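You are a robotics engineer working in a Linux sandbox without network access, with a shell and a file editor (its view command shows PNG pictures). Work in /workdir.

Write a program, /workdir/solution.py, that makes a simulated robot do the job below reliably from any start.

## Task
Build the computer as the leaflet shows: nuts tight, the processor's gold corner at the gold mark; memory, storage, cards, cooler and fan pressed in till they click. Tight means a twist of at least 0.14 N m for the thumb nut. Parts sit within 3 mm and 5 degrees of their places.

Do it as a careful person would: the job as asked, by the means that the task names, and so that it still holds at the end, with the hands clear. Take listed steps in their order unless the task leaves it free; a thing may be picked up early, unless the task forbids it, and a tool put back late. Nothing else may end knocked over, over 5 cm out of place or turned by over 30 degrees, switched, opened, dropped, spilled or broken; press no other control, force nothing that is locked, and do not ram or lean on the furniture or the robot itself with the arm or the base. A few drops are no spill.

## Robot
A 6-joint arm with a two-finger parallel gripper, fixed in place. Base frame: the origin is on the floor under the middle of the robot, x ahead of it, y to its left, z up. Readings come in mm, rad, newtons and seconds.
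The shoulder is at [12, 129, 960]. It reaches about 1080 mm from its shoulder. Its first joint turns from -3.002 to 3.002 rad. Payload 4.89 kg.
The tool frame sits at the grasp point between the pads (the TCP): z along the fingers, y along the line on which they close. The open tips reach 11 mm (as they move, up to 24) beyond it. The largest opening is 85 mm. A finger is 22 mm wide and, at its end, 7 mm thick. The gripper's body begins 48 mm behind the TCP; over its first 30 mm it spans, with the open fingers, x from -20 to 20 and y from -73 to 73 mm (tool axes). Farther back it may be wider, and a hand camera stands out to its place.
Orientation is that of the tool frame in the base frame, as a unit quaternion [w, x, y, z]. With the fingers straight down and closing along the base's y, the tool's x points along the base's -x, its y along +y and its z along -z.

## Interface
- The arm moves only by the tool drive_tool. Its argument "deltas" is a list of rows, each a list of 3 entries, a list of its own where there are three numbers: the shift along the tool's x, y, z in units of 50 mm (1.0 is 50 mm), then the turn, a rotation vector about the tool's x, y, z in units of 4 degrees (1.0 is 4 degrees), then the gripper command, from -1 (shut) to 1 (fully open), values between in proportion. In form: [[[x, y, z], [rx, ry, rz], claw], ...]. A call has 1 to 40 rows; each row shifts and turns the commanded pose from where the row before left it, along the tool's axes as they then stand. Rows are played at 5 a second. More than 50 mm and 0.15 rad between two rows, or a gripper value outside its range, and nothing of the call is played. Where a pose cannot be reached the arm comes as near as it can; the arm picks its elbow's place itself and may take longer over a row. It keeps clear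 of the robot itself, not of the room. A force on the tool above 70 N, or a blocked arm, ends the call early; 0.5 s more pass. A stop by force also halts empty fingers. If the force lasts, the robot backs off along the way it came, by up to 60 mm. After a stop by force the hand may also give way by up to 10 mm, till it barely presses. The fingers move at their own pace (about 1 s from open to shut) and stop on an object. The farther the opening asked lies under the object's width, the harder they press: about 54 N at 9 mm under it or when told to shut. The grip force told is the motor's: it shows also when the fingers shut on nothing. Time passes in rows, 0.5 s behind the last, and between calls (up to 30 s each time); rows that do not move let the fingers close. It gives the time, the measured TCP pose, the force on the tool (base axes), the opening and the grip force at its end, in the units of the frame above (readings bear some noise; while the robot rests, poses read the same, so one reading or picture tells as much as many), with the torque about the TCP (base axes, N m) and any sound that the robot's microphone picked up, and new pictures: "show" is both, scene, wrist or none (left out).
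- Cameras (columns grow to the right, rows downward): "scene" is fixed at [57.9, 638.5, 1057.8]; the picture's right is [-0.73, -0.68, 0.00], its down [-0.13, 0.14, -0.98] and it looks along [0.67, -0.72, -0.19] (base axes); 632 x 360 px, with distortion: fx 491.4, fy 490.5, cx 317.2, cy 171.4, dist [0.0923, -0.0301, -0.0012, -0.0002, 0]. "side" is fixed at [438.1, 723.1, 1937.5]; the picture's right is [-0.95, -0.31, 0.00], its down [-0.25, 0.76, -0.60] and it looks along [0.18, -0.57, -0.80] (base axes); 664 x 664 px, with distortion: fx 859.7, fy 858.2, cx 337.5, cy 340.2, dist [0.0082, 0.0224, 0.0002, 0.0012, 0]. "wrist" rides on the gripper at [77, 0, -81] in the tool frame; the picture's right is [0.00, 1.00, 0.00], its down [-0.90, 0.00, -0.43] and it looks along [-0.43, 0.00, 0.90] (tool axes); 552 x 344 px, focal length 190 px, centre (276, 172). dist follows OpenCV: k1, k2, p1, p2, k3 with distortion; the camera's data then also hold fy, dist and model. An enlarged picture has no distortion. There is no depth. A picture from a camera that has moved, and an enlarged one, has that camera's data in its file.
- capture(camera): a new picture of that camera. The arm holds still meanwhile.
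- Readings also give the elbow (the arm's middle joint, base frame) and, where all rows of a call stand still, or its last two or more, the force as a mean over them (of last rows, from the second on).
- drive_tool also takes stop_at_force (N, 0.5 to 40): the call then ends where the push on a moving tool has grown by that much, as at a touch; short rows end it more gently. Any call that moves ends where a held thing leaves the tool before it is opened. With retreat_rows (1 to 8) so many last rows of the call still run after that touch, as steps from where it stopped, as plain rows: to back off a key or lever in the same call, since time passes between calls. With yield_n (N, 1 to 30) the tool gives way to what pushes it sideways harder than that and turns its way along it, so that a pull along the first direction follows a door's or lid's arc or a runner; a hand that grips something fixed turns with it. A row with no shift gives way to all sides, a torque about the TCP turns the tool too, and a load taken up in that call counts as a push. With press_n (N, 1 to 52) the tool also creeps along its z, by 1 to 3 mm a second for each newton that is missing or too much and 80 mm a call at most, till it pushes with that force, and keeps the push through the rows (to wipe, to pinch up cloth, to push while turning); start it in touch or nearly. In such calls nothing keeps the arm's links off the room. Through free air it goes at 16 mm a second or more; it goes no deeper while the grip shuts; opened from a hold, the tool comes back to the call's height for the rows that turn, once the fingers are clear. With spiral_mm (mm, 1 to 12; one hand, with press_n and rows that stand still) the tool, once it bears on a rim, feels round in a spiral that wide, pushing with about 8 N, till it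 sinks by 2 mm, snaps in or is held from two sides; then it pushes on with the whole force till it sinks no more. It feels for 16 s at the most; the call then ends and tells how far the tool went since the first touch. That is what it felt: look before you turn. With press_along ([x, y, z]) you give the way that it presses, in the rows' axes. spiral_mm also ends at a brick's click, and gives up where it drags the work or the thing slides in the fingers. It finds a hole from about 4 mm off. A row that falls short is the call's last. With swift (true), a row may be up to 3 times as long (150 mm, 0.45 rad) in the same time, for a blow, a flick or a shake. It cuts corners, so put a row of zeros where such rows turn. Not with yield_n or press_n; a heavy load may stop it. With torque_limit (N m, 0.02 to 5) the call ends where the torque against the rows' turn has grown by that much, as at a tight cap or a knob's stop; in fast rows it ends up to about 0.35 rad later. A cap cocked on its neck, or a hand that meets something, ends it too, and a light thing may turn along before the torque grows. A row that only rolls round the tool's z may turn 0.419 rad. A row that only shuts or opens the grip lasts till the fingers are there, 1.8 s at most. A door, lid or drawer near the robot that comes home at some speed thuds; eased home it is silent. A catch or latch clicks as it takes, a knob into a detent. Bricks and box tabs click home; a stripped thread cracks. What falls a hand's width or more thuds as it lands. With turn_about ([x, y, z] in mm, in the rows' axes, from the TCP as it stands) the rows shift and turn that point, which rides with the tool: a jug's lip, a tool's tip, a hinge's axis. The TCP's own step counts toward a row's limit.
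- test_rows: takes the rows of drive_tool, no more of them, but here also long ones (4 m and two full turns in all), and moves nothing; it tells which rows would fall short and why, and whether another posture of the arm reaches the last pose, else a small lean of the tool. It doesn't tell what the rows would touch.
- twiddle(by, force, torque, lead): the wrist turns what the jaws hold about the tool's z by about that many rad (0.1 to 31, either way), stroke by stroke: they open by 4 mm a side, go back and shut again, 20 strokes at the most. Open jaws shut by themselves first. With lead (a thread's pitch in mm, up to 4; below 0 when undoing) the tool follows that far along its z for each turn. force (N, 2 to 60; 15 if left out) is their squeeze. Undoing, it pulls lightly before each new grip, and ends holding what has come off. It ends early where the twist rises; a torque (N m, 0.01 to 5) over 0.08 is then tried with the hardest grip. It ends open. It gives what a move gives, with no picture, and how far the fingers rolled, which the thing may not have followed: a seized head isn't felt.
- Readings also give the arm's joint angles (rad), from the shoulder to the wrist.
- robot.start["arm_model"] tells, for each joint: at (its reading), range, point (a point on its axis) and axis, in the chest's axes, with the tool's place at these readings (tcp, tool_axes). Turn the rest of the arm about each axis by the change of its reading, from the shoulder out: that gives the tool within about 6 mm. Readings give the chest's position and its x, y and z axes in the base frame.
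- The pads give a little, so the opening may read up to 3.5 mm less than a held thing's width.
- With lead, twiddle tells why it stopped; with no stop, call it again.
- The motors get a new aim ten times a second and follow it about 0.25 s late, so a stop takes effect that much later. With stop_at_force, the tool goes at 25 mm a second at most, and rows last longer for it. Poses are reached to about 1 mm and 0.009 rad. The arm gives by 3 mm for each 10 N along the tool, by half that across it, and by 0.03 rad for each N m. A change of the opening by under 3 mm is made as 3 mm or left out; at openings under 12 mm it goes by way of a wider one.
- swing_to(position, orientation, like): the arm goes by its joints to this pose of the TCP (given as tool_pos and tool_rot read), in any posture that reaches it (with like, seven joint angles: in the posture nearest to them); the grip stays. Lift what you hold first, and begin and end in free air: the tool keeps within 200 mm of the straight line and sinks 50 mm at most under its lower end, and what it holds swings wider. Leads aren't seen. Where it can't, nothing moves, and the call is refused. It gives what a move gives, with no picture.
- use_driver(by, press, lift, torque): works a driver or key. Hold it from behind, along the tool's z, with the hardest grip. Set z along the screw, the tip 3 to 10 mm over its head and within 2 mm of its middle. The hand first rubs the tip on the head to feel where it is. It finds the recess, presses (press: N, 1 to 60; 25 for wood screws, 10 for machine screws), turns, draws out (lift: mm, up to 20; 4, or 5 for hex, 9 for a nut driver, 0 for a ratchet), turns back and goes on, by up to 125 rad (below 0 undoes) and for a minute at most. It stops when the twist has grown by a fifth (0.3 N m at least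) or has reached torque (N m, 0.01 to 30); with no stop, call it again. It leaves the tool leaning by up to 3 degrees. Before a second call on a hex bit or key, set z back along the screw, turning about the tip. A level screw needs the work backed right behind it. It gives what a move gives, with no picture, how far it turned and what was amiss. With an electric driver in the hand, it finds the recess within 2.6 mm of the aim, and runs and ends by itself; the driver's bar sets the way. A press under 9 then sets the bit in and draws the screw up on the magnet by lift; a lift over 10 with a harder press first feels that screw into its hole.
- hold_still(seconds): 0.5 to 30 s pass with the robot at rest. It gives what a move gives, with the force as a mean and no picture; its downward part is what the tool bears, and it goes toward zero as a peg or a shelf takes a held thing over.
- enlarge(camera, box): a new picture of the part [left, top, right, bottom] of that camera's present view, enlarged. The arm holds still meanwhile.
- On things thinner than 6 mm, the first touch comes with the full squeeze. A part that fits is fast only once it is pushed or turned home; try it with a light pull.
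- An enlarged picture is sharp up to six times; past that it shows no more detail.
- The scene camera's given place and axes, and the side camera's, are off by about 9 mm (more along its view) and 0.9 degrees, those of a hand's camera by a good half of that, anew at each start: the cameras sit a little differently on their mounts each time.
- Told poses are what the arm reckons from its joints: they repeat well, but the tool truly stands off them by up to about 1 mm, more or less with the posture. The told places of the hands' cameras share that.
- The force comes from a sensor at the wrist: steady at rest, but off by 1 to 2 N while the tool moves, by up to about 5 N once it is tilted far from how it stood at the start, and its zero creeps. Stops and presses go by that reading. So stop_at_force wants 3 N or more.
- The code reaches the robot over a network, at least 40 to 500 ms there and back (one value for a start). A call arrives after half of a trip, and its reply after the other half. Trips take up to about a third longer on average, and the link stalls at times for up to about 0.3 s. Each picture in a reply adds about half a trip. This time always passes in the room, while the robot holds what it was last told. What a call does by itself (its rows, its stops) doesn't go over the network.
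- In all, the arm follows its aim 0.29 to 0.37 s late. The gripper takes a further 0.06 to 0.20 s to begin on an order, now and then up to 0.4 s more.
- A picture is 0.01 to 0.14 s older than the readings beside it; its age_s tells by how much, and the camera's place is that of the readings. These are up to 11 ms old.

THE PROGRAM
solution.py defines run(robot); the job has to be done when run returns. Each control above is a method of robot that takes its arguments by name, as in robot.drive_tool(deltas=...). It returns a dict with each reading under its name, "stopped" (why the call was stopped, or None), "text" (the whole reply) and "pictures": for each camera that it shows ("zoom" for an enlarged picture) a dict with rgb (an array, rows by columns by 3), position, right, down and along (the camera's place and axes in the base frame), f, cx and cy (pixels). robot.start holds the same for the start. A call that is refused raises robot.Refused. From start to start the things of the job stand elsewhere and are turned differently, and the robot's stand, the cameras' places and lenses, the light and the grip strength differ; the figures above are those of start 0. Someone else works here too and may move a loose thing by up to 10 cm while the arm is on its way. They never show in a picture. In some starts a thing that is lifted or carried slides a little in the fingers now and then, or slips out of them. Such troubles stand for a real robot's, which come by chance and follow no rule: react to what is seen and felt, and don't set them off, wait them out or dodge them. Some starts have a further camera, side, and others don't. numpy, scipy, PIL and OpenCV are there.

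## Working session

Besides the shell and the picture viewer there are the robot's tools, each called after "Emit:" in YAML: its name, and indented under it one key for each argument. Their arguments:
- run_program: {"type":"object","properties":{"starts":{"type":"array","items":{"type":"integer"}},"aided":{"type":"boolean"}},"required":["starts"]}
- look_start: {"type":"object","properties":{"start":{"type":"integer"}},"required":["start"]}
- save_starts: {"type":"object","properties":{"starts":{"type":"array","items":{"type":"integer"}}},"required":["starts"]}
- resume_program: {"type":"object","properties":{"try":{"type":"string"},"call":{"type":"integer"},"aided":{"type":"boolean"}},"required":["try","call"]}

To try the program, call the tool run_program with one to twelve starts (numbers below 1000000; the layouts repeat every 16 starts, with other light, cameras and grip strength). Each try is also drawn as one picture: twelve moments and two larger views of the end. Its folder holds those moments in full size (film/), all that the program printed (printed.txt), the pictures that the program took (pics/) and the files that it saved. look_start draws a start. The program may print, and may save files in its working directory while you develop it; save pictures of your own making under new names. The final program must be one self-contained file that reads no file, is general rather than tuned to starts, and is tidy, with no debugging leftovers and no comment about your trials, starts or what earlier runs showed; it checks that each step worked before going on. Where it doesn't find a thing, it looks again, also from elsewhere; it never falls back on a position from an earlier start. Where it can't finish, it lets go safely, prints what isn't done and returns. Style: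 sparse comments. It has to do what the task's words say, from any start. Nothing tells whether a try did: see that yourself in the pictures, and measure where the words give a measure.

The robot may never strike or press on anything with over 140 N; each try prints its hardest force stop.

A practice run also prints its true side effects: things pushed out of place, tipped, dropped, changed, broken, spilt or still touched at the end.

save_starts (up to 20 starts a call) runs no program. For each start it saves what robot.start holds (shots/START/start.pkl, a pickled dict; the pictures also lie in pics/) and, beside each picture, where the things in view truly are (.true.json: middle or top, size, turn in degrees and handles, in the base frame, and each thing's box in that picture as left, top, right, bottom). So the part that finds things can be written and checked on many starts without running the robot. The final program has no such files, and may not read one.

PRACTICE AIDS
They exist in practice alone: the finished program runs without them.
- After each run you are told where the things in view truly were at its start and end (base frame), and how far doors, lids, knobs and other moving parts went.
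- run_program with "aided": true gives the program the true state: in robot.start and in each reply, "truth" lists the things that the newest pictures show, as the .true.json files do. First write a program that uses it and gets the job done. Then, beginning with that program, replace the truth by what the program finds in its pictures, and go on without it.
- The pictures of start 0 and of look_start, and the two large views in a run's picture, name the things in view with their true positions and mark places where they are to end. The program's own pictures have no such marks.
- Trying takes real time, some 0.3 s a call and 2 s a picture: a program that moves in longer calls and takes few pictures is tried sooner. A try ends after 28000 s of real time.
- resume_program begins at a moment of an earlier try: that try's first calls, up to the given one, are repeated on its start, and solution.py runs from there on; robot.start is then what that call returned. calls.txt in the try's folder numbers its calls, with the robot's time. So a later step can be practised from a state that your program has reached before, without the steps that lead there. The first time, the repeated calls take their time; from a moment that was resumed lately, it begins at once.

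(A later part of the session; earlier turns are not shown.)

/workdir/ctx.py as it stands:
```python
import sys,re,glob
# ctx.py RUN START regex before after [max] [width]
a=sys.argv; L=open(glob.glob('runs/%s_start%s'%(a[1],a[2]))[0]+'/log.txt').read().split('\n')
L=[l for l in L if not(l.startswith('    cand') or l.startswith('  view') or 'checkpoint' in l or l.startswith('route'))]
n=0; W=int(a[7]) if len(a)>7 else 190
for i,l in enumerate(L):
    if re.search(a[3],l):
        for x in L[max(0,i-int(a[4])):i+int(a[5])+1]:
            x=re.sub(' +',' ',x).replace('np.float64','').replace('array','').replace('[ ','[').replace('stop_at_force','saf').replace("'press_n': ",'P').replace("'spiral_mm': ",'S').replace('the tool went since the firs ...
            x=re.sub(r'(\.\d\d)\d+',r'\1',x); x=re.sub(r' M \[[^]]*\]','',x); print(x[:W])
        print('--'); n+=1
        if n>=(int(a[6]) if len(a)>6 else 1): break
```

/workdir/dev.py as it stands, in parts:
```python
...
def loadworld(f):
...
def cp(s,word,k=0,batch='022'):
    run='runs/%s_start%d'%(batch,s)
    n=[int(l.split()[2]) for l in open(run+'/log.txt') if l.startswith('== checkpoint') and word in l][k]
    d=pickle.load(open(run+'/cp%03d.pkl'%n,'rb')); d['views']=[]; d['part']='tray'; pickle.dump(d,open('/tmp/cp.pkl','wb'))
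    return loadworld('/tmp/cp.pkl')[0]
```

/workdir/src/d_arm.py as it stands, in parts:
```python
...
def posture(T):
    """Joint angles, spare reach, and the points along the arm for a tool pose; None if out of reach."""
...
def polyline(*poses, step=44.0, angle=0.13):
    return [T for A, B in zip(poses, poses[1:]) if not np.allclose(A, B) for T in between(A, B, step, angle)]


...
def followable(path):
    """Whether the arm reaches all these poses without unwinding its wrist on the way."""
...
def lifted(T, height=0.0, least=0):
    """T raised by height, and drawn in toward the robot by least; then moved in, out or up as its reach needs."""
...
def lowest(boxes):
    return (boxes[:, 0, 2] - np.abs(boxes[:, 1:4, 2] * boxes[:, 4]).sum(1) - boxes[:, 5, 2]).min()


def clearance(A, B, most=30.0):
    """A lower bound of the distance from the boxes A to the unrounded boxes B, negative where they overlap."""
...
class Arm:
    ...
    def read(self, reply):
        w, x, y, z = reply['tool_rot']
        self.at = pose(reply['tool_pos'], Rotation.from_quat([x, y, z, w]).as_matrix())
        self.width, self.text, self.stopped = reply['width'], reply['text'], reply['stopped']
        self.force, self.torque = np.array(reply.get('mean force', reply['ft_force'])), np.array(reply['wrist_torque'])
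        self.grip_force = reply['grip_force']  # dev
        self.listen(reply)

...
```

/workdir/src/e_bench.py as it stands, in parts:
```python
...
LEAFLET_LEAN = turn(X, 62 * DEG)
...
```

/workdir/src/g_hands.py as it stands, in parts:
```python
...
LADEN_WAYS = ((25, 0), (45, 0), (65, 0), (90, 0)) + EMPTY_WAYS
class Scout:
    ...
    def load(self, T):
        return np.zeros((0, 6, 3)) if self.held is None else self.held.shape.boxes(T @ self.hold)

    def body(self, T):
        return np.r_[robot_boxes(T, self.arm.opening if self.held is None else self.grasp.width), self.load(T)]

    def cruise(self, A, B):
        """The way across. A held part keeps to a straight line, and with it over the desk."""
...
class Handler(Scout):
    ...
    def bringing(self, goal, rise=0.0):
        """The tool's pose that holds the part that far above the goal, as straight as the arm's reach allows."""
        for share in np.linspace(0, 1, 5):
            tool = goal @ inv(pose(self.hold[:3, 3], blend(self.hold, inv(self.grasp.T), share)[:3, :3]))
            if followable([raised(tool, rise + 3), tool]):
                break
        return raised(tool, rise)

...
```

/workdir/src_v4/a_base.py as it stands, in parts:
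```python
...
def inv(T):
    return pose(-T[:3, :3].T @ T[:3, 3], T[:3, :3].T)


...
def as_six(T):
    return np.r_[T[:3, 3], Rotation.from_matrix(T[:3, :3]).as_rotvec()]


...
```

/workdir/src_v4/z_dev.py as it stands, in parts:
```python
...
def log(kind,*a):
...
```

```bash
cd /workdir; nproc; free -g | head -2; for r in runs/02[2-4]_*; do f=$(ls -tr --time-style=+%H:%M -l $r | awk 'NR==2{print $6}'); l=$(ls -tr --time-style=+%H:%M -l $r | tail -1| awk '{print $6}'); echo $r $f $l $(tail -1 $r/calls.txt | cut -c1-40) $(grep checkpoint $r/log.txt | tail -1 | awk '{print $NF}'); done
```

```text
2
               total        used        free      shared  buff/cache   available
Mem:               3           0           3           0           0           3
runs/022_start32 00:00 04:22 1979 3155.8 s drive_tool 438
runs/022_start34 00:00 04:13 1601 3481.2 s drive_tool 858
runs/022_start36 00:00 04:31 1870 3760.3 s drive_tool 833
runs/022_start37 00:00 04:22 1733 3464.8 s drive_tool 864
runs/022_start38 00:00 04:43 2125 4237.6 s drive_tool 817
runs/022_start39 00:00 04:53 2260 3758.5 s drive_tool 489
runs/022_start41 00:00 04:02 1551 2624.8 s drive_tool 484
runs/022_start42 00:00 03:48 1255 2404.7 s drive_tool 626
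runs/022_start43 00:00 05:22 1915 3784.2 s drive_tool 2041
runs/022_start44 00:00 05:10 2152 4143.9 s drive_tool 2086
runs/022_start45 00:00 03:38 1037 2515.8 s drive_tool 593
runs/022_start47 00:00 04:50 2333 4002.0 s drive_tool 501
runs/023_start48 00:00 08:05 379 608.8 s drive_tool 67
runs/023_start49 00:00 08:05 321 581.2 s drive_tool 65
runs/023_start51 00:00 08:06 312 567.8 s drive_tool 81
runs/023_start52 00:00 08:06 356 656.6 s drive_tool 82
runs/023_start53 00:00 08:05 355 566.2 s drive_tool 92
runs/023_start56 00:00 08:03 297 485.3 s drive_tool 74
runs/023_start57 00:00 08:06 370 615.5 s drive_tool 79
runs/023_start58 00:00 08:06 348 608.1 s drive_tool 68
runs/023_start60 00:00 08:05 334 571.2 s drive_tool 75
runs/023_start61 00:00 08:06 358 617.7 s drive_tool 101
runs/023_start62 00:00 08:05 361 589.0 s drive_tool 79
runs/023_start63 00:00 08:05 316 596.2 s drive_tool 97
runs/024_start66 00:00 09:33 363 741.9 s drive_tool 111
runs/024_start68 00:00 09:33 370 814.0 s drive_tool 100
runs/024_start69 00:00 09:30 298 571.2 s drive_tool 101
runs/024_start70 00:00 09:39 357 801.4 s drive_tool 354
runs/024_start72 00:00 09:30 331 619.3 s drive_tool 100
runs/024_start75 00:00 10:01 508 1460.4 s drive_tool 822
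runs/024_start76 00:00 09:35 403 841.6 s drive_tool 142
runs/024_start77 00:00 09:20 43 104.9 s drive_tool 56
runs/024_start79 00:00 09:31 326 608.3 s drive_tool 123
runs/024_start82 00:00 09:36 388 897.8 s drive_tool 181
runs/024_start86 00:00 09:39 392 986.7 s drive_tool 209
runs/024_start93 00:00 09:41 320 789.5 s drive_tool 427
```

```bash
cd /workdir; python3 ctx.py 024 75 'START mainboard' 0 40 1 175
```

```text
START mainboard
PLAN mainboard (([-97, 4, 20], [0.0, 0.0, -1.0], 'x'), 0) 0.1 True
 #27 84.3 n12 at [848.4 237.2 868.8] e [0.6 0.3 0.4] [0 -2 -1] F [-0.2 0.3 0.3] w 32.8 g 0 
confirm mainboard [0.01 -0.09 0.6 0. 0. -0. ] sup 0.94 q 0.93 2507
 #29 88.9 n14 at [848.7 237.2 803.5] e [0.9 0.4 -0.5] [0 -2 -1] F [-0.1 0.6 0.8] w 32.8 g 0 {'saf': 5} 
confirm mainboard [0.22 0.03 0.39 0. 0. 0. ] sup 0.91 q 0.90 2243
 #31 92.2 n7 at [849.1 236.9 774.4] e [1.1 0.1 0. ] [0 -2 -1] F [-0.1 0.4 0.7] w 32.8 g 0 {'saf': 5} 
 #32 94.3 n2 at [849.2 237. 774.7] e [1.2 0.2 0.3] [0 -4 -1] F [-0.3 -0. 1. ] w 23.9 g 51 
 #33 96.1 n4 at [848.7 236.9 794.4] e [0.7 0.1 0. ] [4 2 -1] F [-0.4 0.2 -3.5] w 23.9 g 50 
 #34 103.0 n28 at [727.2 -56.8 827. ] e [0. 0.2 -0.1] [1 2 0] F [0.2 0.3 -2.9] w 23.9 g 50 
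base tray [0.3 0.2 -0.1 -0. -0.1 -0.2] sup 0.86 73
register [-0.4 0.3 0.8 -1.1 -1.2 -0.3] sup 0.87 462
held mainboard [1.2 0.9 0.1 -1.6 9.6 0. ] [1.2 0.9 0. -1.7 9.6 0.1] sup 0.77 0.76 gain 0.00 [1863, 1798] 
TRUE mainboard vs nominal [1.2 0. 0. ] vs hold [-0. 0. -0.3] tilt 0
 #37 107.4 n4 at [727.4 -57.1 815.9] e [0. 0.2 -0.1] [1 -3 0] F [-0.3 0.4 -3.4] w 23.9 g 51 {'saf': 5} 
 #38 108.8 n2 at [727.5 -57.1 816. ] e [0.1 0.2 0. ] [1 -3 0] F [-0.3 0.2 -3.2] w 23.9 g 50 
 #39 111.8 n11 at [727.9 -57.8 784.7] e [0.5 -0.5 5.2] [-1 -3 0] F [0.1 0.4 -2.4] w 23.9 g 51 {'saf': 5} stopped in row 11: touch
TOUCH mainboard height 1.3
RESULT mainboard caught 0 height 1.3
 #40 113.5 n2 at [728. -57.9 784.6] e [0.6 -0.6 -0.1] [-1 -2 -2] F [0.1 0.4 -0.6] w 29.2 g 0 
 #41 114.9 n2 at [727.8 -57.9 824.9] e [0.6 -0.7 0.2] [-1 -2 -2] F [0. 0.7 -0.4] w 29.2 g 0 
base tray [0.2 -0.2 -0.1 0.7 0.5 0.1] sup 0.90 332
register [-0.5 -0.1 0.2 0.5 0.6 -1.1] sup 0.86 661
INSPECT mainboard [0.7 0.4 1.1 2.4 3.5 -1.6] sup 0.80 q 0.80 [2343, 2094]
register [0.6 -1. 8.8 -10. -10.3 0.7] sup 0.84 1529
START storage module
PLAN storage module (([0, 0, 17], [0.0, 0.0, -1.0], 'y'), 0) 1.1 True
 #45 124.4 n26 at [534.1 -621.6 810.8] e [0.5 -0.6 0.3] [3 4 6] F [0. -0.2 0.2] w 29.2 g 0 
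confirm storage module [0.02 -0.2 0.64 0. -0. -0. ] sup 0.99 q 0.98 459
 #47 126.6 n3 at [534.1 -621.6 800.8] e [0.5 -0.4 -0.3] [1 3 -1] F [0.1 -0.2 0.5] w 29.2 g 0 {'saf': 5} 
confirm storage module [0.14 0.07 0.38 0. 0. 0. ] sup 0.99 q 0.98 459
 #49 129.7 n7 at [534.1 -621.6 771.5] e [0.4 -0.5 0. ] [1 3 -1] F [0. 0.7 0.6] w 29.2 g 0 {'saf': 5} 
 #50 131.7 n2 at [534.1 -621.6 771.5] e [0.4 -0.5 0. ] [1 3 -1] F [-0. 0.5 0.5] w 22.1 g 51 
 #51 133.6 n4 at [534. -621.2 791.8] e [0.3 -0.1 0.3] [1 3 -1] F [-0. 0.3 -0.7] w 22.1 g 50 
 #52 142.8 n38 at [692.7 -129.4 801.1] e [1.3 -0.3 -0.4] [2 -4 -1] F [-0.6 -0.2 -0.4] w 22.1 g 51 
base mainboard [0.1 0.3 -0.1 0.3 2. 0.8] sup 0.95 1049
register [0.3 -0.1 -0.2 4. 2.1 0.3] sup 0.87 1654
held storage module [0.1 -0. 0.9 -1.5 -1.3 1.2] [0. -0. 0.9 -1.5 -0.7 1.3] sup 0.98 0.98 gain 0.00 [437, 289] 
TRUE storage module vs nominal [-0.6 0.2 -0.3] vs hold [-0.8 0.2 -0.3] tilt 1
 #55 146.5 n4 at [691.4 -129.1 790.1] e [-0.2 0.2 -0.3] [-5 5 -2] F [-0.4 0.5 -0.2] w 22.1 g 51 {'saf': 5} 
 #56 147.9 n2 at [691.4 -129.2 790.2] e [-0.2 0.1 -0.2] [-5 5 -2] F [-0.4 0.6 -0.1] w 22.1 g 51 
--
```

```bash
cd /workdir; grep -nE '^START|MISHAP|FAILED|follow main|RESULT|force stop|heard|INSPECT' runs/024_start75/log.txt | sed -E 's/ +/ /g; s/ e \[.*w [0-9.]+ g [0-9]+//' | cut -c1-150 | head -64
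```

```text
165:START mainboard
190:RESULT mainboard caught 0 height 1.3
197:INSPECT mainboard [ 0.7 0.4 1.1 2.4 3.5 -1.6] sup 0.80 q 0.80 [2343, 2094]
201:START storage module
227: #59 169.0 n4 at [ 691.2 -128.4 783.4] {'press_n': 19.89} heard: snap
230:RESULT storage module caught 1 height 0.5
237:INSPECT storage module [ 0.2 -0.1 -0.4 -1.6 -2.4 0.1] sup 0.98 q 0.97 [449, 412]
239:START processor
268:RESULT processor caught 0 height 0.8
276:INSPECT processor [ -1.7 -0. 4.3 0.7 -4.4 -43.6] sup 0.22 q 0.12 [425]
298:START memory stick 1
342:MISHAP memory stick 1 Failed('the arm was stopped on its way')
383:follow mainboard [ 0.02 0.03 0. -0. -0. -0. ] sup 0.32 0.35 7061
433:MISHAP memory stick 1 Failed('it was not found')
435:FAILED memory stick 1 Failed('memory stick 1: it was not found')
438:START memory stick 2
456:MISHAP memory stick 2 Failed('the arm was stopped on its way')
497:follow mainboard [-0.49 0.38 -0. -0. -0. 0.01] sup 0.33 0.40 6983
527:MISHAP memory stick 2 Failed('it was not found')
529:FAILED memory stick 2 Failed('memory stick 2: it was not found')
532:START cooler
586:RESULT cooler caught 0 height 18.6
600:RESULT cooler caught 0 height 18.5
614:RESULT cooler caught 0 height 18.2
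628:RESULT cooler caught 0 height 18.3
630:MISHAP cooler Failed('it would not go in')
644:follow mainboard [-0.45 -0.11 -0. -0. 0. 0.01] sup 0.33 0.36 2383
672:RESULT cooler caught 0 height 20.9
693:RESULT cooler caught 0 height 21.1
707:RESULT cooler caught 0 height 19.8
721:RESULT cooler caught 0 height 19.8
723:MISHAP cooler Failed('it would not go in')
725:FAILED cooler Failed('cooler: it would not go in')
737:START fan
749:follow mainboard [-8.91 -2.99 0. 0. 0. 0. ] sup 0.28 0.51 534
765:follow mainboard [-8.92 -3.05 0. 0. 0. 0. ] sup 0.27 0.49 520
780:follow mainboard [ 1.08 0.06 0. 0. 0. -0. ] sup 0.35 0.49 430
795:follow mainboard [-8.98 -3.14 0. 0. 0. 0. ] sup 0.26 0.48 531
810:follow mainboard [-8.99 -3.05 0. 0. 0. 0. ] sup 0.23 0.53 520
825:follow mainboard [-9.08 -3.23 0. 0. 0. 0. ] sup 0.23 0.50 528
840:follow mainboard [-9.11 -2.99 0. 0. -0. 0. ] sup 0.29 0.50 514
855:follow mainboard [-9.26 -3.15 0. 0. 0. 0. ] sup 0.28 0.50 514
860:MISHAP fan Failed('it could not be gripped')
866:follow mainboard [16.21 -3.1 0. 0. 0. -0. ] sup 0.31 0.63 1242
867:FAILED fan ValueError('matmul: Input operand 1 does not have enough dimensions (has 0, gufunc core with signature (n?,k),(k,m?)->(n?,m?) requires 
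891:START network card
916:RESULT network card caught 0 height 17.4
933:RESULT network card caught 0 height 14.2
948:RESULT network card caught 0 height 11.6
973:RESULT network card caught 0 height 16.7
977:MISHAP network card Failed('it would not go in')
1023:follow mainboard [ 0.91 -0.61 0. -0. -0. 0. ] sup 0.46 0.46 5690
1039:MISHAP network card Failed('found no way to grip it')
1041:FAILED network card Failed('network card: found no way to grip it')
1044:START graphics card
1069:RESULT graphics card caught 0 height 16.2
1086:RESULT graphics card caught 0 height 16.2
1103:RESULT graphics card caught 0 height 15.6
1120:RESULT graphics card caught 0 height 15.8
1124:MISHAP graphics card Failed('it would not go in')
1129: #457 1262.8 n2 at [ 652.3 -141.7 880.9] heard: thud, thud
1188:follow mainboard [ 0.96 -0.51 -0. 0. -0. 0. ] sup 0.51 0.48 7070
1275:follow mainboard [ 1.28 -0.41 -0. 0. -0. 0. ] sup 0.53 0.52 7077
1299:MISHAP graphics card Failed('it was not found')
```

```bash
cd /workdir; python3 ctx.py 024 75 'START processor' 0 48 1 190 | tail -40; ls runs/024_start75/film | head -20
```

```text
 #73 193.6 n4 at [552.2 24.9 795.9] e [0.1 -0.1 0.2] [0 0 -3] F [-0.6 0.5 -0.7] w 36.8 g 48 
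 #74 198.9 n21 at [757.4 -135.1 796.5] e [-0.2 -0.9 -0.4] [0 0 -1] F [-0.2 0.4 -0.1] w 36.8 g 49 
base mainboard [-0.5 -0.6 -0.3 -2. 0.6 -0.6] sup 0.99 487
register [0.3 -0.5 0.2 3.3 0.7 1.3] sup 0.91 1673
held processor [0.4 0.3 -0.1 4.5 1.7 -1.4] [0.3 0.3 -0. 4.4 2.3 -0.9] sup 0.90 0.89 gain 0.00 [307, 238] 
TRUE processor vs nominal [0.1 -0.4 -0.6] vs hold [0. -0.4 0.3] tilt 0
 #77 202.5 n4 at [756.3 -133.4 785.6] e [-0.7 0.3 -0.1] [-1 -2 -1] F [-0.3 0.8 0. ] w 36.8 g 49 {'saf': 5} 
 #78 203.9 n2 at [756.3 -133.4 785.7] e [-0.7 0.3 0. ] [-1 1 -1] F [-0.4 0.7 0.1] w 36.8 g 49 
 #79 205.5 n4 at [756.4 -133.4 781.9] e [-0.6 0.3 7.2] [1 -1 -1] F [-0.2 0.5 1.3] w 36.8 g 49 {'saf': 5} stopped in row 4: touch
TOUCH processor height 3.2
 #80 214.6 n8 at [758.2 -134.8 779.5] e [1.4 -1.2 -2.5] [-2 8 2] F [0.2 0.3 7.9] w 36.8 g 49 {P11.12, S3} went: [1.8, -1.2, -2.2] | stopped in row 8: it sank and bears again, or is held from
 #81 216.2 n3 at [758.2 -134.8 779.4] e [-0. 0. -0.1] [0 0 0] F [-0.6 0.1 1.7] w 36.8 g 49 {P1.12} 
RESULT processor caught 0 height 0.8
 #82 217.8 n2 at [758.3 -134.6 778.7] e [0.1 0.2 -0.7] [0 0 0] F [-0.1 -0.1 1.4] w 40.7 g 0 
 #83 219.3 n2 at [759.1 -135. 817.4] e [0.5 -0.3 -2. ] [0 0 0] F [-0.5 0.1 -3.4] w 40.3 g 0 
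 #84 220.7 n2 at [758.8 -134.2 820.2] e [0.2 0.5 0.8] [0 0 0] F [0. -0.1 -0.2] w 40.7 g 0 
base mainboard [0.1 0.7 -1. 0. 0.1 1.4] sup 0.22 433
register [-1.3 -1.9 0.4 -3. 0. 1. ] sup 0.28 1813
INSPECT processor [-1.7 -0. 4.3 0.7 -4.4 -43.6] sup 0.22 q 0.12 [425]
 #87 229.6 n32 at [756.9 -158.6 906.2] e [-0.3 0.5 -0.4] [-4 4 -2] F [0.2 0.2 -0.1] w 85.3 g 0 
 #89 234.8 n18 at [732.7 -129.4 906.3] e [-0.3 -0.1 -0.3] [0 2 0] F [0.4 -0.1 -0.1] w 85.3 g 0 
 #91 240.0 n18 at [766.2 -111.1 906.4] e [-0.3 -0.4 -0.2] [0 0 -3] F [-0.4 0.1 -0.4] w 85.3 g 0 
START memory stick 1
PLAN memory stick 1 (([0, 0, 30], [0.0, 0.0, -1.0], 'y'), 0) 0.2 True
 #93 249.3 n14 at [688.4 -514.3 880.4] e [-0.6 -0.4 -1.1] [6 -3 2] F [0.2 0.3 0.5] w 15.5 g 0 
confirm memory stick 1 [-0.94 -0.31 0.44 0. -0. -0. ] sup 0.98 q 0.79 297
 #95 253.8 n14 at [687.3 -514.3 816.8] e [-0.8 -0.1 -0.1] [6 -3 3] F [-0.4 0.2 0.4] w 15.5 g 0 {'saf': 5} 
confirm memory stick 1 [0.3 0.45 0.45 0. -0. 0. ] sup 0.98 q 0.86 302
 #97 256.9 n7 at [688.2 -513.7 787.2] e [-0.2 0.1 -0.2] [6 -3 3] F [-0.4 1.1 0.2] w 15.5 g 0 {'saf': 5} 
 #98 258.9 n2 at [688.2 -513.6 787.5] e [-0.2 0.2 0.1] [-1 -7 1] F [0. 0.8 0.6] w 6.1 g 49 
DRAW couple 0.00 [0.34 0.42 0.36] [0. 0.06 -0.04] rise -9.9 w 6.1/6.2
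 #99 260.9 n5 at [688.1 -513.5 797.2] e [-0.3 0.3 -0.2] [-1 -4 3] F [0.3 0.6 -0.5] w 6.1 g 49 {'saf': 12} 
 #100 262.8 n4 at [688. -513.4 817.2] e [-0.4 0.4 -0.2] [-1 -4 3] F [-0.2 0.7 -0.8] w 6.1 g 49 
 #101 268.9 n25 at [749.1 -204.5 826.5] e [1. -0.1 7.8] [-4 -5 -3] F [-0.2 0.5 18. ] w 6.1 g 49 
 #102 270.4 n2 at [749. -204.5 826.4] e [0.9 -0.1 7.7] [-4 -7 -3] F [0.3 1.3 29.3] w 6.1 g 49 
 #103 271.8 n2 at [749. -204.7 826.3] e [0.9 -0.3 7.6] [0 -9 1] F [-2.7 1.3 46. ] w 6.1 g 49 
base mainboard [0.1 1.3 -0.6 0.4 -0.9 0.2] sup 0.39 1491
register [-2.2 1.8 -0.1 2.1 0.2 -0.9] sup 0.34 1347
held memory stick 1 [-0.4 1.3 -0. -0.6 2.4 1.8] [-1.2 1.2 -0.8 -0.7 71.6 3.6] sup 0.81 0.90 gain 0.52 [189] SLID
--
00_0s.png
01_36s.png
02_109s.png
03_143s.png
04_199s.png
05_263s.png
06_424s.png
07_573s.png
08_708s.png
09_887s.png
10_1251s.png
11_1461s.png
```

```bash
cd /workdir; python3 ctx.py 024 76 'TOUCH processor' 6 30 1 190; grep -E 'INSPECT processor|EXAMINED proc' runs/024_start*/log.txt | cut -c15-150
```

```text
register [0.3 -0. -0.5 2.5 0. 0.2] sup 0.94 1589
held processor [0. -0.4 -0.8 1.9 3.7 -0.3] [0.1 -0.4 -0.9 0.2 5.6 -0.5] sup 0.86 0.86 gain 0.00 [307, 227] 
TRUE processor vs nominal [1.1 0.6 -1.7] vs hold [1. 0.6 -1.1] tilt 0
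 #100 218.9 n4 at [545.1 -453.4 785.8] e [0.5 0.2 -0.6] [-2 3 -5] F [0.5 0.1 0.7] w 36.8 g 60 {'saf': 5} 
 #101 220.0 n2 at [545.1 -453.4 785.9] e [0.5 0.2 -0.5] [-2 3 -5] F [0.3 -0. 0.6] w 36.8 g 61 
 #102 221.3 n4 at [545. -453.3 781.3] e [0.4 0.3 5.9] [-2 3 -5] F [0.5 0.5 0.8] w 36.8 g 60 {'saf': 5} stopped in row 4: touch
TOUCH processor height 1.9
 #103 230.3 n8 at [546.4 -453.3 779.3] e [1.7 0.3 -2. ] [-10 12 5] F [1. -0.3 8.2] w 36.8 g 60 {P11.58, S3} went: [1.1, 0.1, -2.2] | stopped in row 8: it sank and bears again, or is held fro
 #104 231.6 n3 at [546.3 -453.4 779.3] e [-0.1 -0.1 0. ] [0 0 0] F [0.3 0. 1.6] w 36.8 g 60 {P1.58} 
RESULT processor caught 0 height -0.1
 #105 232.9 n2 at [546.5 -453.2 778.5] e [0.2 0.2 -0.8] [0 0 0] F [0.6 0.4 1.8] w 40.4 g 0 
 #106 234.0 n2 at [545.7 -452.4 816.3] e [-1.2 0.7 -3. ] [4 6 0] F [-3.1 1.2 -4.3] w 40.4 g 0 
 #107 235.1 n2 at [548.1 -453.5 821.1] e [1.2 -0.4 1.8] [-3 -8 2] F [0.4 0.4 -0.2] w 40.8 g 0 
 #108 236.2 n2 at [547.2 -452.9 819.9] e [0.3 0.2 0.6] [0 0 3] F [0.9 0.6 -0.3] w 40.8 g 0 
base mainboard [2.4 -1.6 0.1 -0.1 0.2 -1.4] sup 0.31 416
register [1.6 -0.4 -0.2 1.4 -0.9 -0.5] sup 0.45 1721
INSPECT processor [1.3 -1. 7.6 -74.6 -53.4 0.2] sup 0.69 q 0.49 [456]
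 #111 244.2 n33 at [531.1 -474.7 906.2] e [0.1 -0.6 -0.7] [-4 0 -2] F [0.5 0.7 0.3] w 85.2 g 0 
 #113 248.7 n18 at [526.4 -435.9 906.7] e [0. 0.2 -0.2] [-4 1 5] F [0.5 0.2 0.3] w 85.2 g 0 
 #115 253.2 n18 at [564.3 -438.6 907. ] e [-0.3 -0.4 0.1] [3 3 1] F [0.2 0.4 0.8] w 85.2 g 0 
EXAMINED processor 5.21
MISHAP processor Failed('it is not in its seat')
 #117 258.2 n3 at [564.8 -437.8 956.5] e [0.2 0.5 -0.4] [2 2 1] F [0.3 -0.4 -0.1] w 85.2 g 0 
 #118 262.5 n18 at [526.1 -436. 969. ] e [-0.3 0.1 -0.1] [3 -3 -6] F [0.3 0.5 0.3] w 85.2 g 0 
follow mainboard [0.4 -0.51 0. -0. -0. 0. ] sup 0.57 0.56 2274
follow rack [0.05 0.02 0. 0. 0. -0. ] sup 0.80 1.00 11
confirm processor [1.45 1.58 3.28 -0.02 -0.03 0.01] sup 0.92 q 0.86 503
PLAN processor (([0, 0, 12], [0.0, 0.0, -1.0], 'y'), 0) 0.6 True
 #120 268.3 n17 at [546. -446.1 893.2] e [0.1 0. -0.6] [-2 1 -2] F [1. 0.6 0.3] w 41.2 g 0 
confirm processor [-0.91 -1.73 -1.16 -0.06 -0. -0.01] sup 0.98 q 0.95 457
 #122 272.2 n15 at [544.4 -447.8 827.5] e [0.3 -0.4 -0. ] [-2 -2 4] F [0.9 0.7 0.6] w 41.2 g 0 {'saf': 5} 
confirm processor [0.05 -0.41 0.66 -0.03 -0.02 0. ] sup 0.92 q 0.89 426
 #124 274.4 n6 at [543.1 -449.1 804.6] e [0. 0.1 0.4] [-1 3 1] F [0.7 0.6 0. ] w 41.2 g 0 {'saf': 5} 
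 #125 276.2 n7 at [543.2 -450.1 798.2] e [0.1 -0.2 4.4] [-2 1 1] F [1.9 1.3 1.1] w 41.2 g 0 {'saf': 3} stopped in row 6: touch
touch_down True 1.4
 #126 278.4 n2 at [544.5 -450.8 802.1] e [1.4 -0.9 3.9] [-6 -5 2] F [5.6 -2.8 7.3] w 0.0 g 50 
 #127 280.5 n2 at [544.1 -450.4 801.9] e [1. -0.5 3.7] [-6 -7 2] F [1. 0.6 0.3] w 40.8 g 0 
--
66/log.txt:INSPECT processor [ -0.   -1.1  -0.6 -40.9   3.4  -0.4] sup 0.87 q 0.86 [361, 128]
68/log.txt:INSPECT processor [ -0.2  -0.5   0.4 -34.7  22.8 -15.2] sup 0.86 q 0.85 [297, 277]
69/log.txt:INSPECT processor [  0.4  -1.   -0.5 -59.4  -1.8  -1.9] sup 0.96 q 0.92 [319, 214]
70/log.txt:INSPECT processor [  0.4  -1.1  -0.2 -25.1   3.7  -2.2] sup 0.82 q 0.81 [297, 169]
72/log.txt:INSPECT processor [  0.1  -1.1  -0.5 -39.1   0.6   2.8] sup 0.94 q 0.92 [376, 133]
75/log.txt:INSPECT processor [ -1.7  -0.    4.3   0.7  -4.4 -43.6] sup 0.22 q 0.12 [425]
76/log.txt:INSPECT processor [  1.3  -1.    7.6 -74.6 -53.4   0.2] sup 0.69 q 0.49 [456]
76/log.txt:EXAMINED processor 5.21
79/log.txt:INSPECT processor [  0.5  -1.2  -1.  -50.4  -2.4   6.7] sup 0.95 q 0.93 [341, 65]
82/log.txt:INSPECT processor [ 0.3 -0.2 -0.1 15.8 -7.6  5.4] sup 0.93 q 0.92 [425, 331]
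86/log.txt:INSPECT processor [ 0.6 -0.9 -0.3 11.8 -7.7  2. ] sup 0.91 q 0.90 [366, 305]
93/log.txt:INSPECT processor [  0.4  -1.   -0.3 -25.2  -3.3   3.4] sup 0.84 q 0.82 [373, 262]
```

```bash
cd /workdir; python3 - <<'E'
import pickle,glob,re,numpy as np
for r in sorted(glob.glob('runs/024_start*'))+sorted(glob.glob('runs/022_start*')):
    L=open(r+'/log.txt').read().split('\n')
    idx=[i for i,l in enumerate(L) if l.startswith('INSPECT processor')]
    if not idx: continue
    i=idx[0]; n=[int(l.split()[1]) for l in L[:i] if l.startswith('  view')][-1]
    try: t=pickle.load(open(r+'/t%03d.pkl'%n,'rb'))
    except Exception as e: print(r,'no truth'); continue
    d={x['name']:x for x in t}
    p,b=d.get('processor'),d.get('mainboard')
    if not p or not b: print(r,'?'); continue
    res=[l for l in L[:i] if l.startswith(('TOUCH processor','RESULT processor'))]
    print(r[5:],np.round(np.subtract(p['centre'],b['centre']),1),'tilt',p['tilt'],b['tilt'],p.get('turn'),b.get('turn'),[x.split()[-1] for x in res],L[i][18:62])
print(p)
E
```

```text
024_start66 [35. 20. -9.] tilt 0 0 None None ['0.0', '0.0'] [ -0.   -1.1  -0.6 -40.9   3.4  -0.4] sup 0.
024_start68 [35. 21. -9.] tilt 0 0 None None ['2.5', '0.3'] [ -0.2  -0.5   0.4 -34.7  22.8 -15.2] sup 0.
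024_start69 [35. 21. -9.] tilt 0 0 None None ['0.7', '0.7'] [  0.4  -1.   -0.5 -59.4  -1.8  -1.9] sup 0.
024_start70 [35. 20. -9.] tilt 0 0 None None ['1.2', '-0.4'] [  0.4  -1.1  -0.2 -25.1   3.7  -2.2] sup 0.
024_start72 [35. 20. -9.] tilt 0 0 None None ['0.5', '0.5'] [  0.1  -1.1  -0.5 -39.1   0.6   2.8] sup 0.
024_start75 [35. 20. -9.] tilt 0 0 None None ['3.2', '0.8'] [ -1.7  -0.    4.3   0.7  -4.4 -43.6] sup 0.
024_start76 [ 40. -11.  -4.] tilt 8 8 None None ['1.9', '-0.1'] [  1.3  -1.    7.6 -74.6 -53.4   0.2] sup 0.
024_start79 [36. 20. -9.] tilt 0 0 None None ['0.9', '0.9'] [  0.5  -1.2  -1.  -50.4  -2.4   6.7] sup 0.
024_start82 [36. 20. -9.] tilt 0 0 None None ['2.4', '-0.0'] [ 0.3 -0.2 -0.1 15.8 -7.6  5.4] sup 0.93 q 0
024_start86 [35. 20. -9.] tilt 0 0 None None ['1.5', '1.2'] [ 0.6 -0.9 -0.3 11.8 -7.7  2. ] sup 0.91 q 0
024_start93 [35. 20. -9.] tilt 0 0 None None ['1.1', '1.1'] [  0.4  -1.   -0.3 -25.2  -3.3   3.4] sup 0.
022_start32 [35. 20. -9.] tilt 0 0 None None ['1.9', '-0.6'] [ -0.1  -1.    0.2 -13.7   3.7  -0.9] sup 0.
022_start36 [35. 20. -9.] tilt 0 0 None None ['0.1', '-0.1'] [ -0.3  -1.2  -0.3 -22.2  -3.8  -2.1] sup 0.
022_start37 [35. 20. -9.] tilt 0 0 None None ['1.3', '-0.1'] [  0.4  -1.1  -0.8 -30.5 -18.1   6.9] sup 0.
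022_start38 [35. 20. -9.] tilt 0 0 None None ['1.1', '0.2'] [-0.1 -0.8 -0.3 15.4 -3.8  0.8] sup 0.87 q 0
022_start39 [35. 19. -9.] tilt 0 0 None None ['0.7', '0.7'] [-0.2 -0.6  0.8 -8.9  3.2  1.4] sup 0.90 q 0
022_start41 [35. 20. -9.] tilt 0 0 None None ['1.8', '0.2'] [  0.5  -0.6   0.2 -23.4   1.4   2.2] sup 0.
022_start42 [35. 20. -9.] tilt 0 0 None None ['0.2', '0.2'] [ -0.2  -0.8   0.2 -20.6  15.7 -10.5] sup 0.
022_start43 [34. 20. -9.] tilt 0 0 None None ['-0.2', '-0.2'] [ -0.2  -0.9   0.3 -17.6   7.3  -4.5] sup 0.
022_start44 [ 39. -11.  -9.] tilt 0 0 None None ['0.8', '0.7'] [ -0.7  -0.9  -0.4 -19.   19.2 -15.9] sup 0.
022_start47 [35. 20. -9.] tilt 0 0 None None ['1.9', '0.1'] [ -0.3  -1.    0.2 -17.7  22.6  -8.6] sup 0.
{'name': 'processor', 'centre': [755.0, -84.0, 771.0], 'size': [38.0, 45.0, 4.0], 'yaw': -90.0, 'tilt': 0, 'foot_top_z': [769.0, 773.0]}
```

```bash
cd /workdir; python3 ctx.py 024 69 'TOUCH mainboard' 9 20 1 190; python3 ctx.py 024 77 'START mainboard' 0 24 1 150
```

```text
 #33 83.2 n4 at [893.4 223.3 795.5] e [0.6 0.5 -0.5] [3 -3 -1] F [-0.7 0.4 -3.8] w 24.0 g 54 
 #34 88.1 n21 at [725.8 -7.5 826.1] e [-1. 0.6 -1.1] [-2 -3 -7] F [0.2 0. -3.5] w 24.0 g 54 
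base tray [0.1 0.1 0. 0. 0. 0.4] sup 0.92 67
register [-0.1 0.2 0.3 -0.5 -1. 0.5] sup 0.84 413
held mainboard [-1. 0.3 -1.3 1.4 -0.7 0.2] [-1. 0.3 -1.3 1.3 -0.6 0.4] sup 0.81 0.81 gain 0.00 [1439, 1844] 
TRUE mainboard vs nominal [-0. 0.7 -0.5] vs hold [0.3 0.7 0.5] tilt 0
 #37 91.1 n3 at [727.5 -8. 816.5] e [0.7 0.2 0.3] [2 3 3] F [0. 0.3 -3.2] w 24.0 g 54 {'saf': 5} 
 #38 92.1 n2 at [727.5 -8. 816.6] e [0.7 0.2 0.4] [2 3 3] F [0. 0.3 -3.2] w 24.0 g 54 
 #39 93.4 n11 at [727. -7.6 811.5] e [0.2 0.6 31.8] [2 5 3] F [-0.3 0.2 -3.4] w 24.0 g 54 {'saf': 5} stopped in row 4: touch
TOUCH mainboard height 27.6
 #40 112.3 n8 at [720.2 -9.1 784. ] e [-6.9 -1. -27.6] [-13 -8 16] F [-0.2 0.4 2.8] w 24.0 g 54 {P7.85, S3} went: [-7.1, -1.7, -0.7]
RESULT mainboard caught 0 height 1.5
 #41 114.0 n2 at [720. -9.3 784.1] e [-0.2 -0.2 0.1] [0 0 0] F [0. -0.1 -0.4] w 28.5 g 0 
 #42 115.0 n2 at [718.7 -9.1 822.6] e [-1.4 -0.6 -1.4] [0 0 0] F [-0.1 0.2 0. ] w 28.5 g 0 
 #43 116.0 n2 at [719.8 -8.4 823.8] e [-0.3 0.1 -0.2] [0 0 0] F [-0.5 0.1 0.1] w 28.5 g 0 
base tray [1.3 0.7 -0.6 -1.2 0.1 -3.1] sup 0.58 314
register [1.4 0.1 -0.4 -0.8 -0.5 -1.6] sup 0.62 736
INSPECT mainboard [-3. 0.3 1.5 1. -5.9 22. ] sup 0.66 q 0.63 [2145, 2140]
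 #46 121.5 n19 at [728.3 -99.8 908.7] e [0.9 -0.3 0.5] [-2 4 -2] F [-0.3 0.1 -0.4] w 84.8 g 0 
 #48 125.8 n18 at [701.5 -72.1 908.3] e [0.6 -0.3 0.1] [0 0 -3] F [0. 0.2 -0.1] w 84.8 g 0 
 #50 130.2 n18 at [732.6 -50.3 908.3] e [-0.2 0.3 0.1] [1 6 2] F [-0.5 -0.1 0.1] w 84.8 g 0 
EXAMINED mainboard 1.47
MISHAP mainboard Failed('it is not in its seat')
 #52 148.4 n3 at [732.9 -50.3 958.4] e [0.1 0.2 0.2] [1 4 2] F [-0.6 0.3 -0.1] w 84.8 g 0 
 #53 152.6 n18 at [697.7 -101.9 970.9] e [-0.5 -0.4 0.3] [4 -2 1] F [0. 0.5 -0.3] w 84.8 g 0 
follow tray [1.17 -3.66 -0. -0. -0. 0.02] sup 0.98 0.98 793
follow rack [0.77 0.44 0. -0. 0. -0. ] sup 0.93 0.91 78
confirm mainboard [-0.33 0.17 0.03 -0. 0. -0. ] sup 0.94 q 0.87 2593
confirm spacer 2 [-0.31 -0.61 -0.09 -0. 0. -0. ] sup 0.98 q 0.95 109
confirm spacer 4 [0. -0.19 -0.08 -0. -0. -0. ] sup 0.91 q 0.89 110
--
START mainboard
PLAN mainboard (([-97, 4, 20], [0.0, 0.0, -1.0], 'x'), 0) 0.4 True
 #27 72.8 n12 at [935.1 246.8 868.1] e [-0.7 0.1 -0.4] [6 0 0] F [0. -0.2 0.6] w 32.4 g 0 
confirm mainboard [0.15 -0.31 0.54 0. 0. -0. ] sup 0.94 q 0.93 2473
 #29 76.8 n14 at [935.1 246.8 803.3] e [-1. 0.4 -0.7] [6 0 1] F [0.2 -0.1 0. ] w 32.4 g 0 {'saf': 5} 
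confirm mainboard [2.59 -1.95 1.23 0. -0. 0.03] sup 0.20 q 0.09 2141
 #31 78.5 n2 at [935.3 247.3 843.3] e [-0.8 0.9 -0.7] [0 2 1] F [0.3 0.4 -0.5] w 32.4 g 0 
 #32 80.6 n7 at [904.1 175.6 968.6] e [-0.5 0.3 -0.5] [0 0 -6] F [-0.1 -0.4 -0.2] w 85.2 g 0 
follow tray [0.18 -0.1 0. 0. 0. -0. ] sup 1.00 1.00 85
follow rack [0. 0. 0. 0. 0. -0.] sup 0.00 0.00 0
confirm mainboard [3.07 4.34 -1.45 -0. 0. -0.01] sup 0.25 q 0.10 2660
confirm spacer 4 [-0.3 0.63 -0.05 0. 0. 0. ] sup 0.99 q 0.96 110
found mainboard (([985.74, 167.88, 739.14, -0. , 0. , -1.67]), (0.86))
PLAN mainboard (([-97, 4, 20], [0.0, 0.4, -0.9], 'x'), 0) 1.8 True
 #34 88.2 n9 at [957.5 268.4 860. ] e [-0.7 0.2 -0.5] [-2 -1 1] F [-0.2 -0.1 0.7] w 32.4 g 0 
confirm mainboard [0.1 -0.69 0.54 0. 0. -0. ] sup 0.88 q 0.86 2529
 #36 92.2 n14 at [983.5 263.9 800. ] e [0.7 -1.2 -0.9] [-3 -3 3] F [0. 0.1 0.3] w 32.4 g 0 {'saf': 5} 
confirm mainboard [-0.28 0.04 0.06 0. 0. 0. ] sup 0.90 q 0.82 2218
 #38 94.8 n7 at [994.2 263.3 773. ] e [0.6 -0.8 -0.1] [-5 -4 1] F [1.1 -0.3 2.7] w 32.9 g 0 {'saf': 5} 
 #39 96.5 n2 at [994.3 263.3 771.3] e [0.7 -0.8 -1.8] [3 1 1] F [0.2 0.2 1.1] w 24.0 g 53 
 #40 98.3 n5 at [993.9 263.8 791.8] e [0.3 -0.3 -1.3] [3 3 1] F [0.1 0. -3.5] w 24.0 g 53 
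MISHAP mainboard Failed('found no free way')
MISHAP mainboard Failed('found no free way')
FAILED mainboard Failed('mainboard: found no free way')
 #41 102.0 n30 at [994.7 263.6 771.5] e [1.1 -0.5 128.4] [1 1 2] F [-0.2 -0.2 -1.4] w 24.0 g 52 {'saf': 4} stopped in row 6: touch
--
```

```bash
cd /workdir; python3 - <<'E'
from dev import *
import dev
b=cp(77,'mishap',0,'024'); b.arm.width=24
print(as_six(inv(b.bench.tray.T)@b.bench.scenery[0][1]@inv(LEAFLET_LEAN)), as_six(inv(b.bench.tray.T)@b.arm.at@b.hold))
self=b; goal=lifted(b.bringing(b.bench.tray.T,27.5+16)); start=b.arm.aim
obstacles, desk = self.bench.obstacles(self.held), self.bench.desk
first, last = (clearance(self.body(T), obstacles) for T in (start, goal)); print(first,last,posture(start)[:2],posture(goal)[:2])
for height,pull in LADEN_WAYS:
    try:
        tops = [lifted(T, max(0, desk + height - lowest(self.body(T)))) for T in (start, goal)]
        ends = [lifted(T, 0, pull) for T in tops]
        across = [ends[0]] * 2 + self.cruise(*ends) + [ends[1]] * 2
    except Failed: print(height,pull,'fail'); continue
    path = polyline(start, tops[0], ends[0], step=24) + across + polyline(ends[1], tops[1], goal, step=24)
    print(height,pull,followable(path),np.array([clearance(self.body(T), obstacles) for T in path]).round().astype(int).tolist())
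E
```

```text
[ 56.07 162.73 -10.    -0.07   0.     0.18] [-271.17  113.14   11.06   -0.      0.     -0.1 ]
-1.3222360978788288 15.999979597980627 (array([0.16, 1.27, 0.57, 2.21, 1.66, 0.24]), np.float64(33.07543203350235)) (array([-0.2 ,  0.81,  1.43,  2.61,  1.5 , -0.18]), np.float64(199.07716926492594))
25 0 True [-2, -2, -2, -23, -35, -38, -32, -24, -17, -9, -1, 8, 10, 12, 14, 16, 16, 16]
45 0 True [-5, -5, -5, -26, -37, -31, -25, -18, -11, -4, 3, 11, 14, 15, 15, 16, 16, 16]
65 0 True [-5, -8, -8, -8, -29, -27, -21, -15, -9, -3, 4, 11, 18, 26, 28, 28, 28, 28, 28, 16]
90 0 True [-5, -9, -12, -12, -12, -20, -14, -9, -3, 4, 10, 17, 24, 30, 30, 30, 30, 30, 30, 30, 30, 16]
125 0 True [-5, -8, -11, -15, -7, -7, -7, -2, 4, 10, 16, 22, 28, 30, 30, 30, 30, 30, 30, 30, 30, 30, 30, 30, 16]
165 0 True [-5, -9, -13, -11, 1, 14, 14, 14, 20, 26, 30, 30, 30, 30, 30, 30, 30, 30, 30, 30, 30, 30, 30, 30, 30, 30, 30, 16]
165 70 True [-5, -9, -13, -11, 1, 14, 30, 30, 30, 30, 30, 30, 30, 30, 30, 30, 30, 30, 30, 30, 30, 30, 30, 30, 30, 30, 30, 30, 30, 30, 30, 30, 30, 16]
220 40 True [-5, -8, -12, -15, -3, 8, 19, 30, 30, 30, 30, 30, 30, 30, 30, 30, 30, 30, 30, 30, 30, 30, 30, 30, 30, 30, 30, 30, 30, 30, 30, 30, 30, 30, 30, 30, 16]
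220 140 True [-5, -8, -12, -15, -3, 8, 19, 30, 30, 30, 30, 30, 30, 30, 30, 30, 30, 30, 30, 30, 30, 30, 30, 30, 30, 30, 30, 30, 30, 30, 30, 30, 30, 30, 30, 30, 30, 30, 30, 30, 30, 30, 30, 16]
300 220 True [-6, -11, -15, -5, 9, 23, 30, 30, 30, 30, 30, 30, 30, 30, 30, 30, 30, 30, 30, 30, 30, 30, 30, 30, 30, 30, 30, 30, 30, 30, 30, 30, 30, 30, 30, 30, 30, 30, 30, 30, 30, 30, 30, 30, 30, 30, 30, 30, 30, 30, 30, 30, 30, 30, 30, 30, 30, 16]
```

```bash
cd /workdir; ls runs/024_start70/f*.pkl; python3 - <<'E'
from dev import *
b,views,part=loadworld(sorted(glob.glob('runs/024_start70/f*.pkl'))[0])
Image.fromarray(np.hstack([v.rgb for v in views])).save('/tmp/a.png')
E
grep -n 'cand graphics' runs/024_start70/log.txt | head -12 | cut -c1-120
```

```text
runs/024_start70/f281.pkl
runs/024_start70/f356.pkl
642:    cand graphics card [ 983. -314.  737.] [ 0.01 -0.93 -0.35] 0.38 0.16 0.06 990 0.04
643:    cand graphics card [1003. -471.  734.] [ 0.36 -0.89 -0.29] 0.29 0.19 0.25 902 0.1
644:    cand graphics card [1004. -431.  749.] [ 0.   -1.   -0.09] 0.37 0.48 0.06 1434 0.11
645:    cand graphics card [ 979. -495.  761.] [ 0.21 -0.89 -0.41] 0.44 0.23 0.58 1096 0.17
646:    cand graphics card [1013. -389.  737.] [ 0.02 -1.   -0.07] 0.34 0.63 0.12 576 0.22
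647:    cand graphics card [ 966. -507.  758.] [ 0.15 -0.99  0.02] 0.26 0.18 0.08 1170 0.05
648:    cand graphics card [1010. -468.  742.] [-0.35 -0.93 -0.07] 0.39 0.37 0.06 1176 0.09
649:    cand graphics card [1012. -443.  738.] [ 0.02 -0.99  0.12] 0.36 0.51 0.1 326 0.1
650:    cand graphics card [1000. -433.  750.] [ 0.06 -0.99 -0.11] 0.4 0.34 0.11 897 0.11
651:    cand graphics card [1014. -443.  737.] [-0.01 -0.98  0.19] 0.28 0.5 0.1 414 0.13
652:    cand graphics card [858. -42. 794.] [-0. -0.  1.] 0.0 0.0 0.5 0 0.0
683:    cand graphics card [1246. -334.  752.] [0.02 1.   0.04] 0.52 0.61 0.5 32 0.03
```

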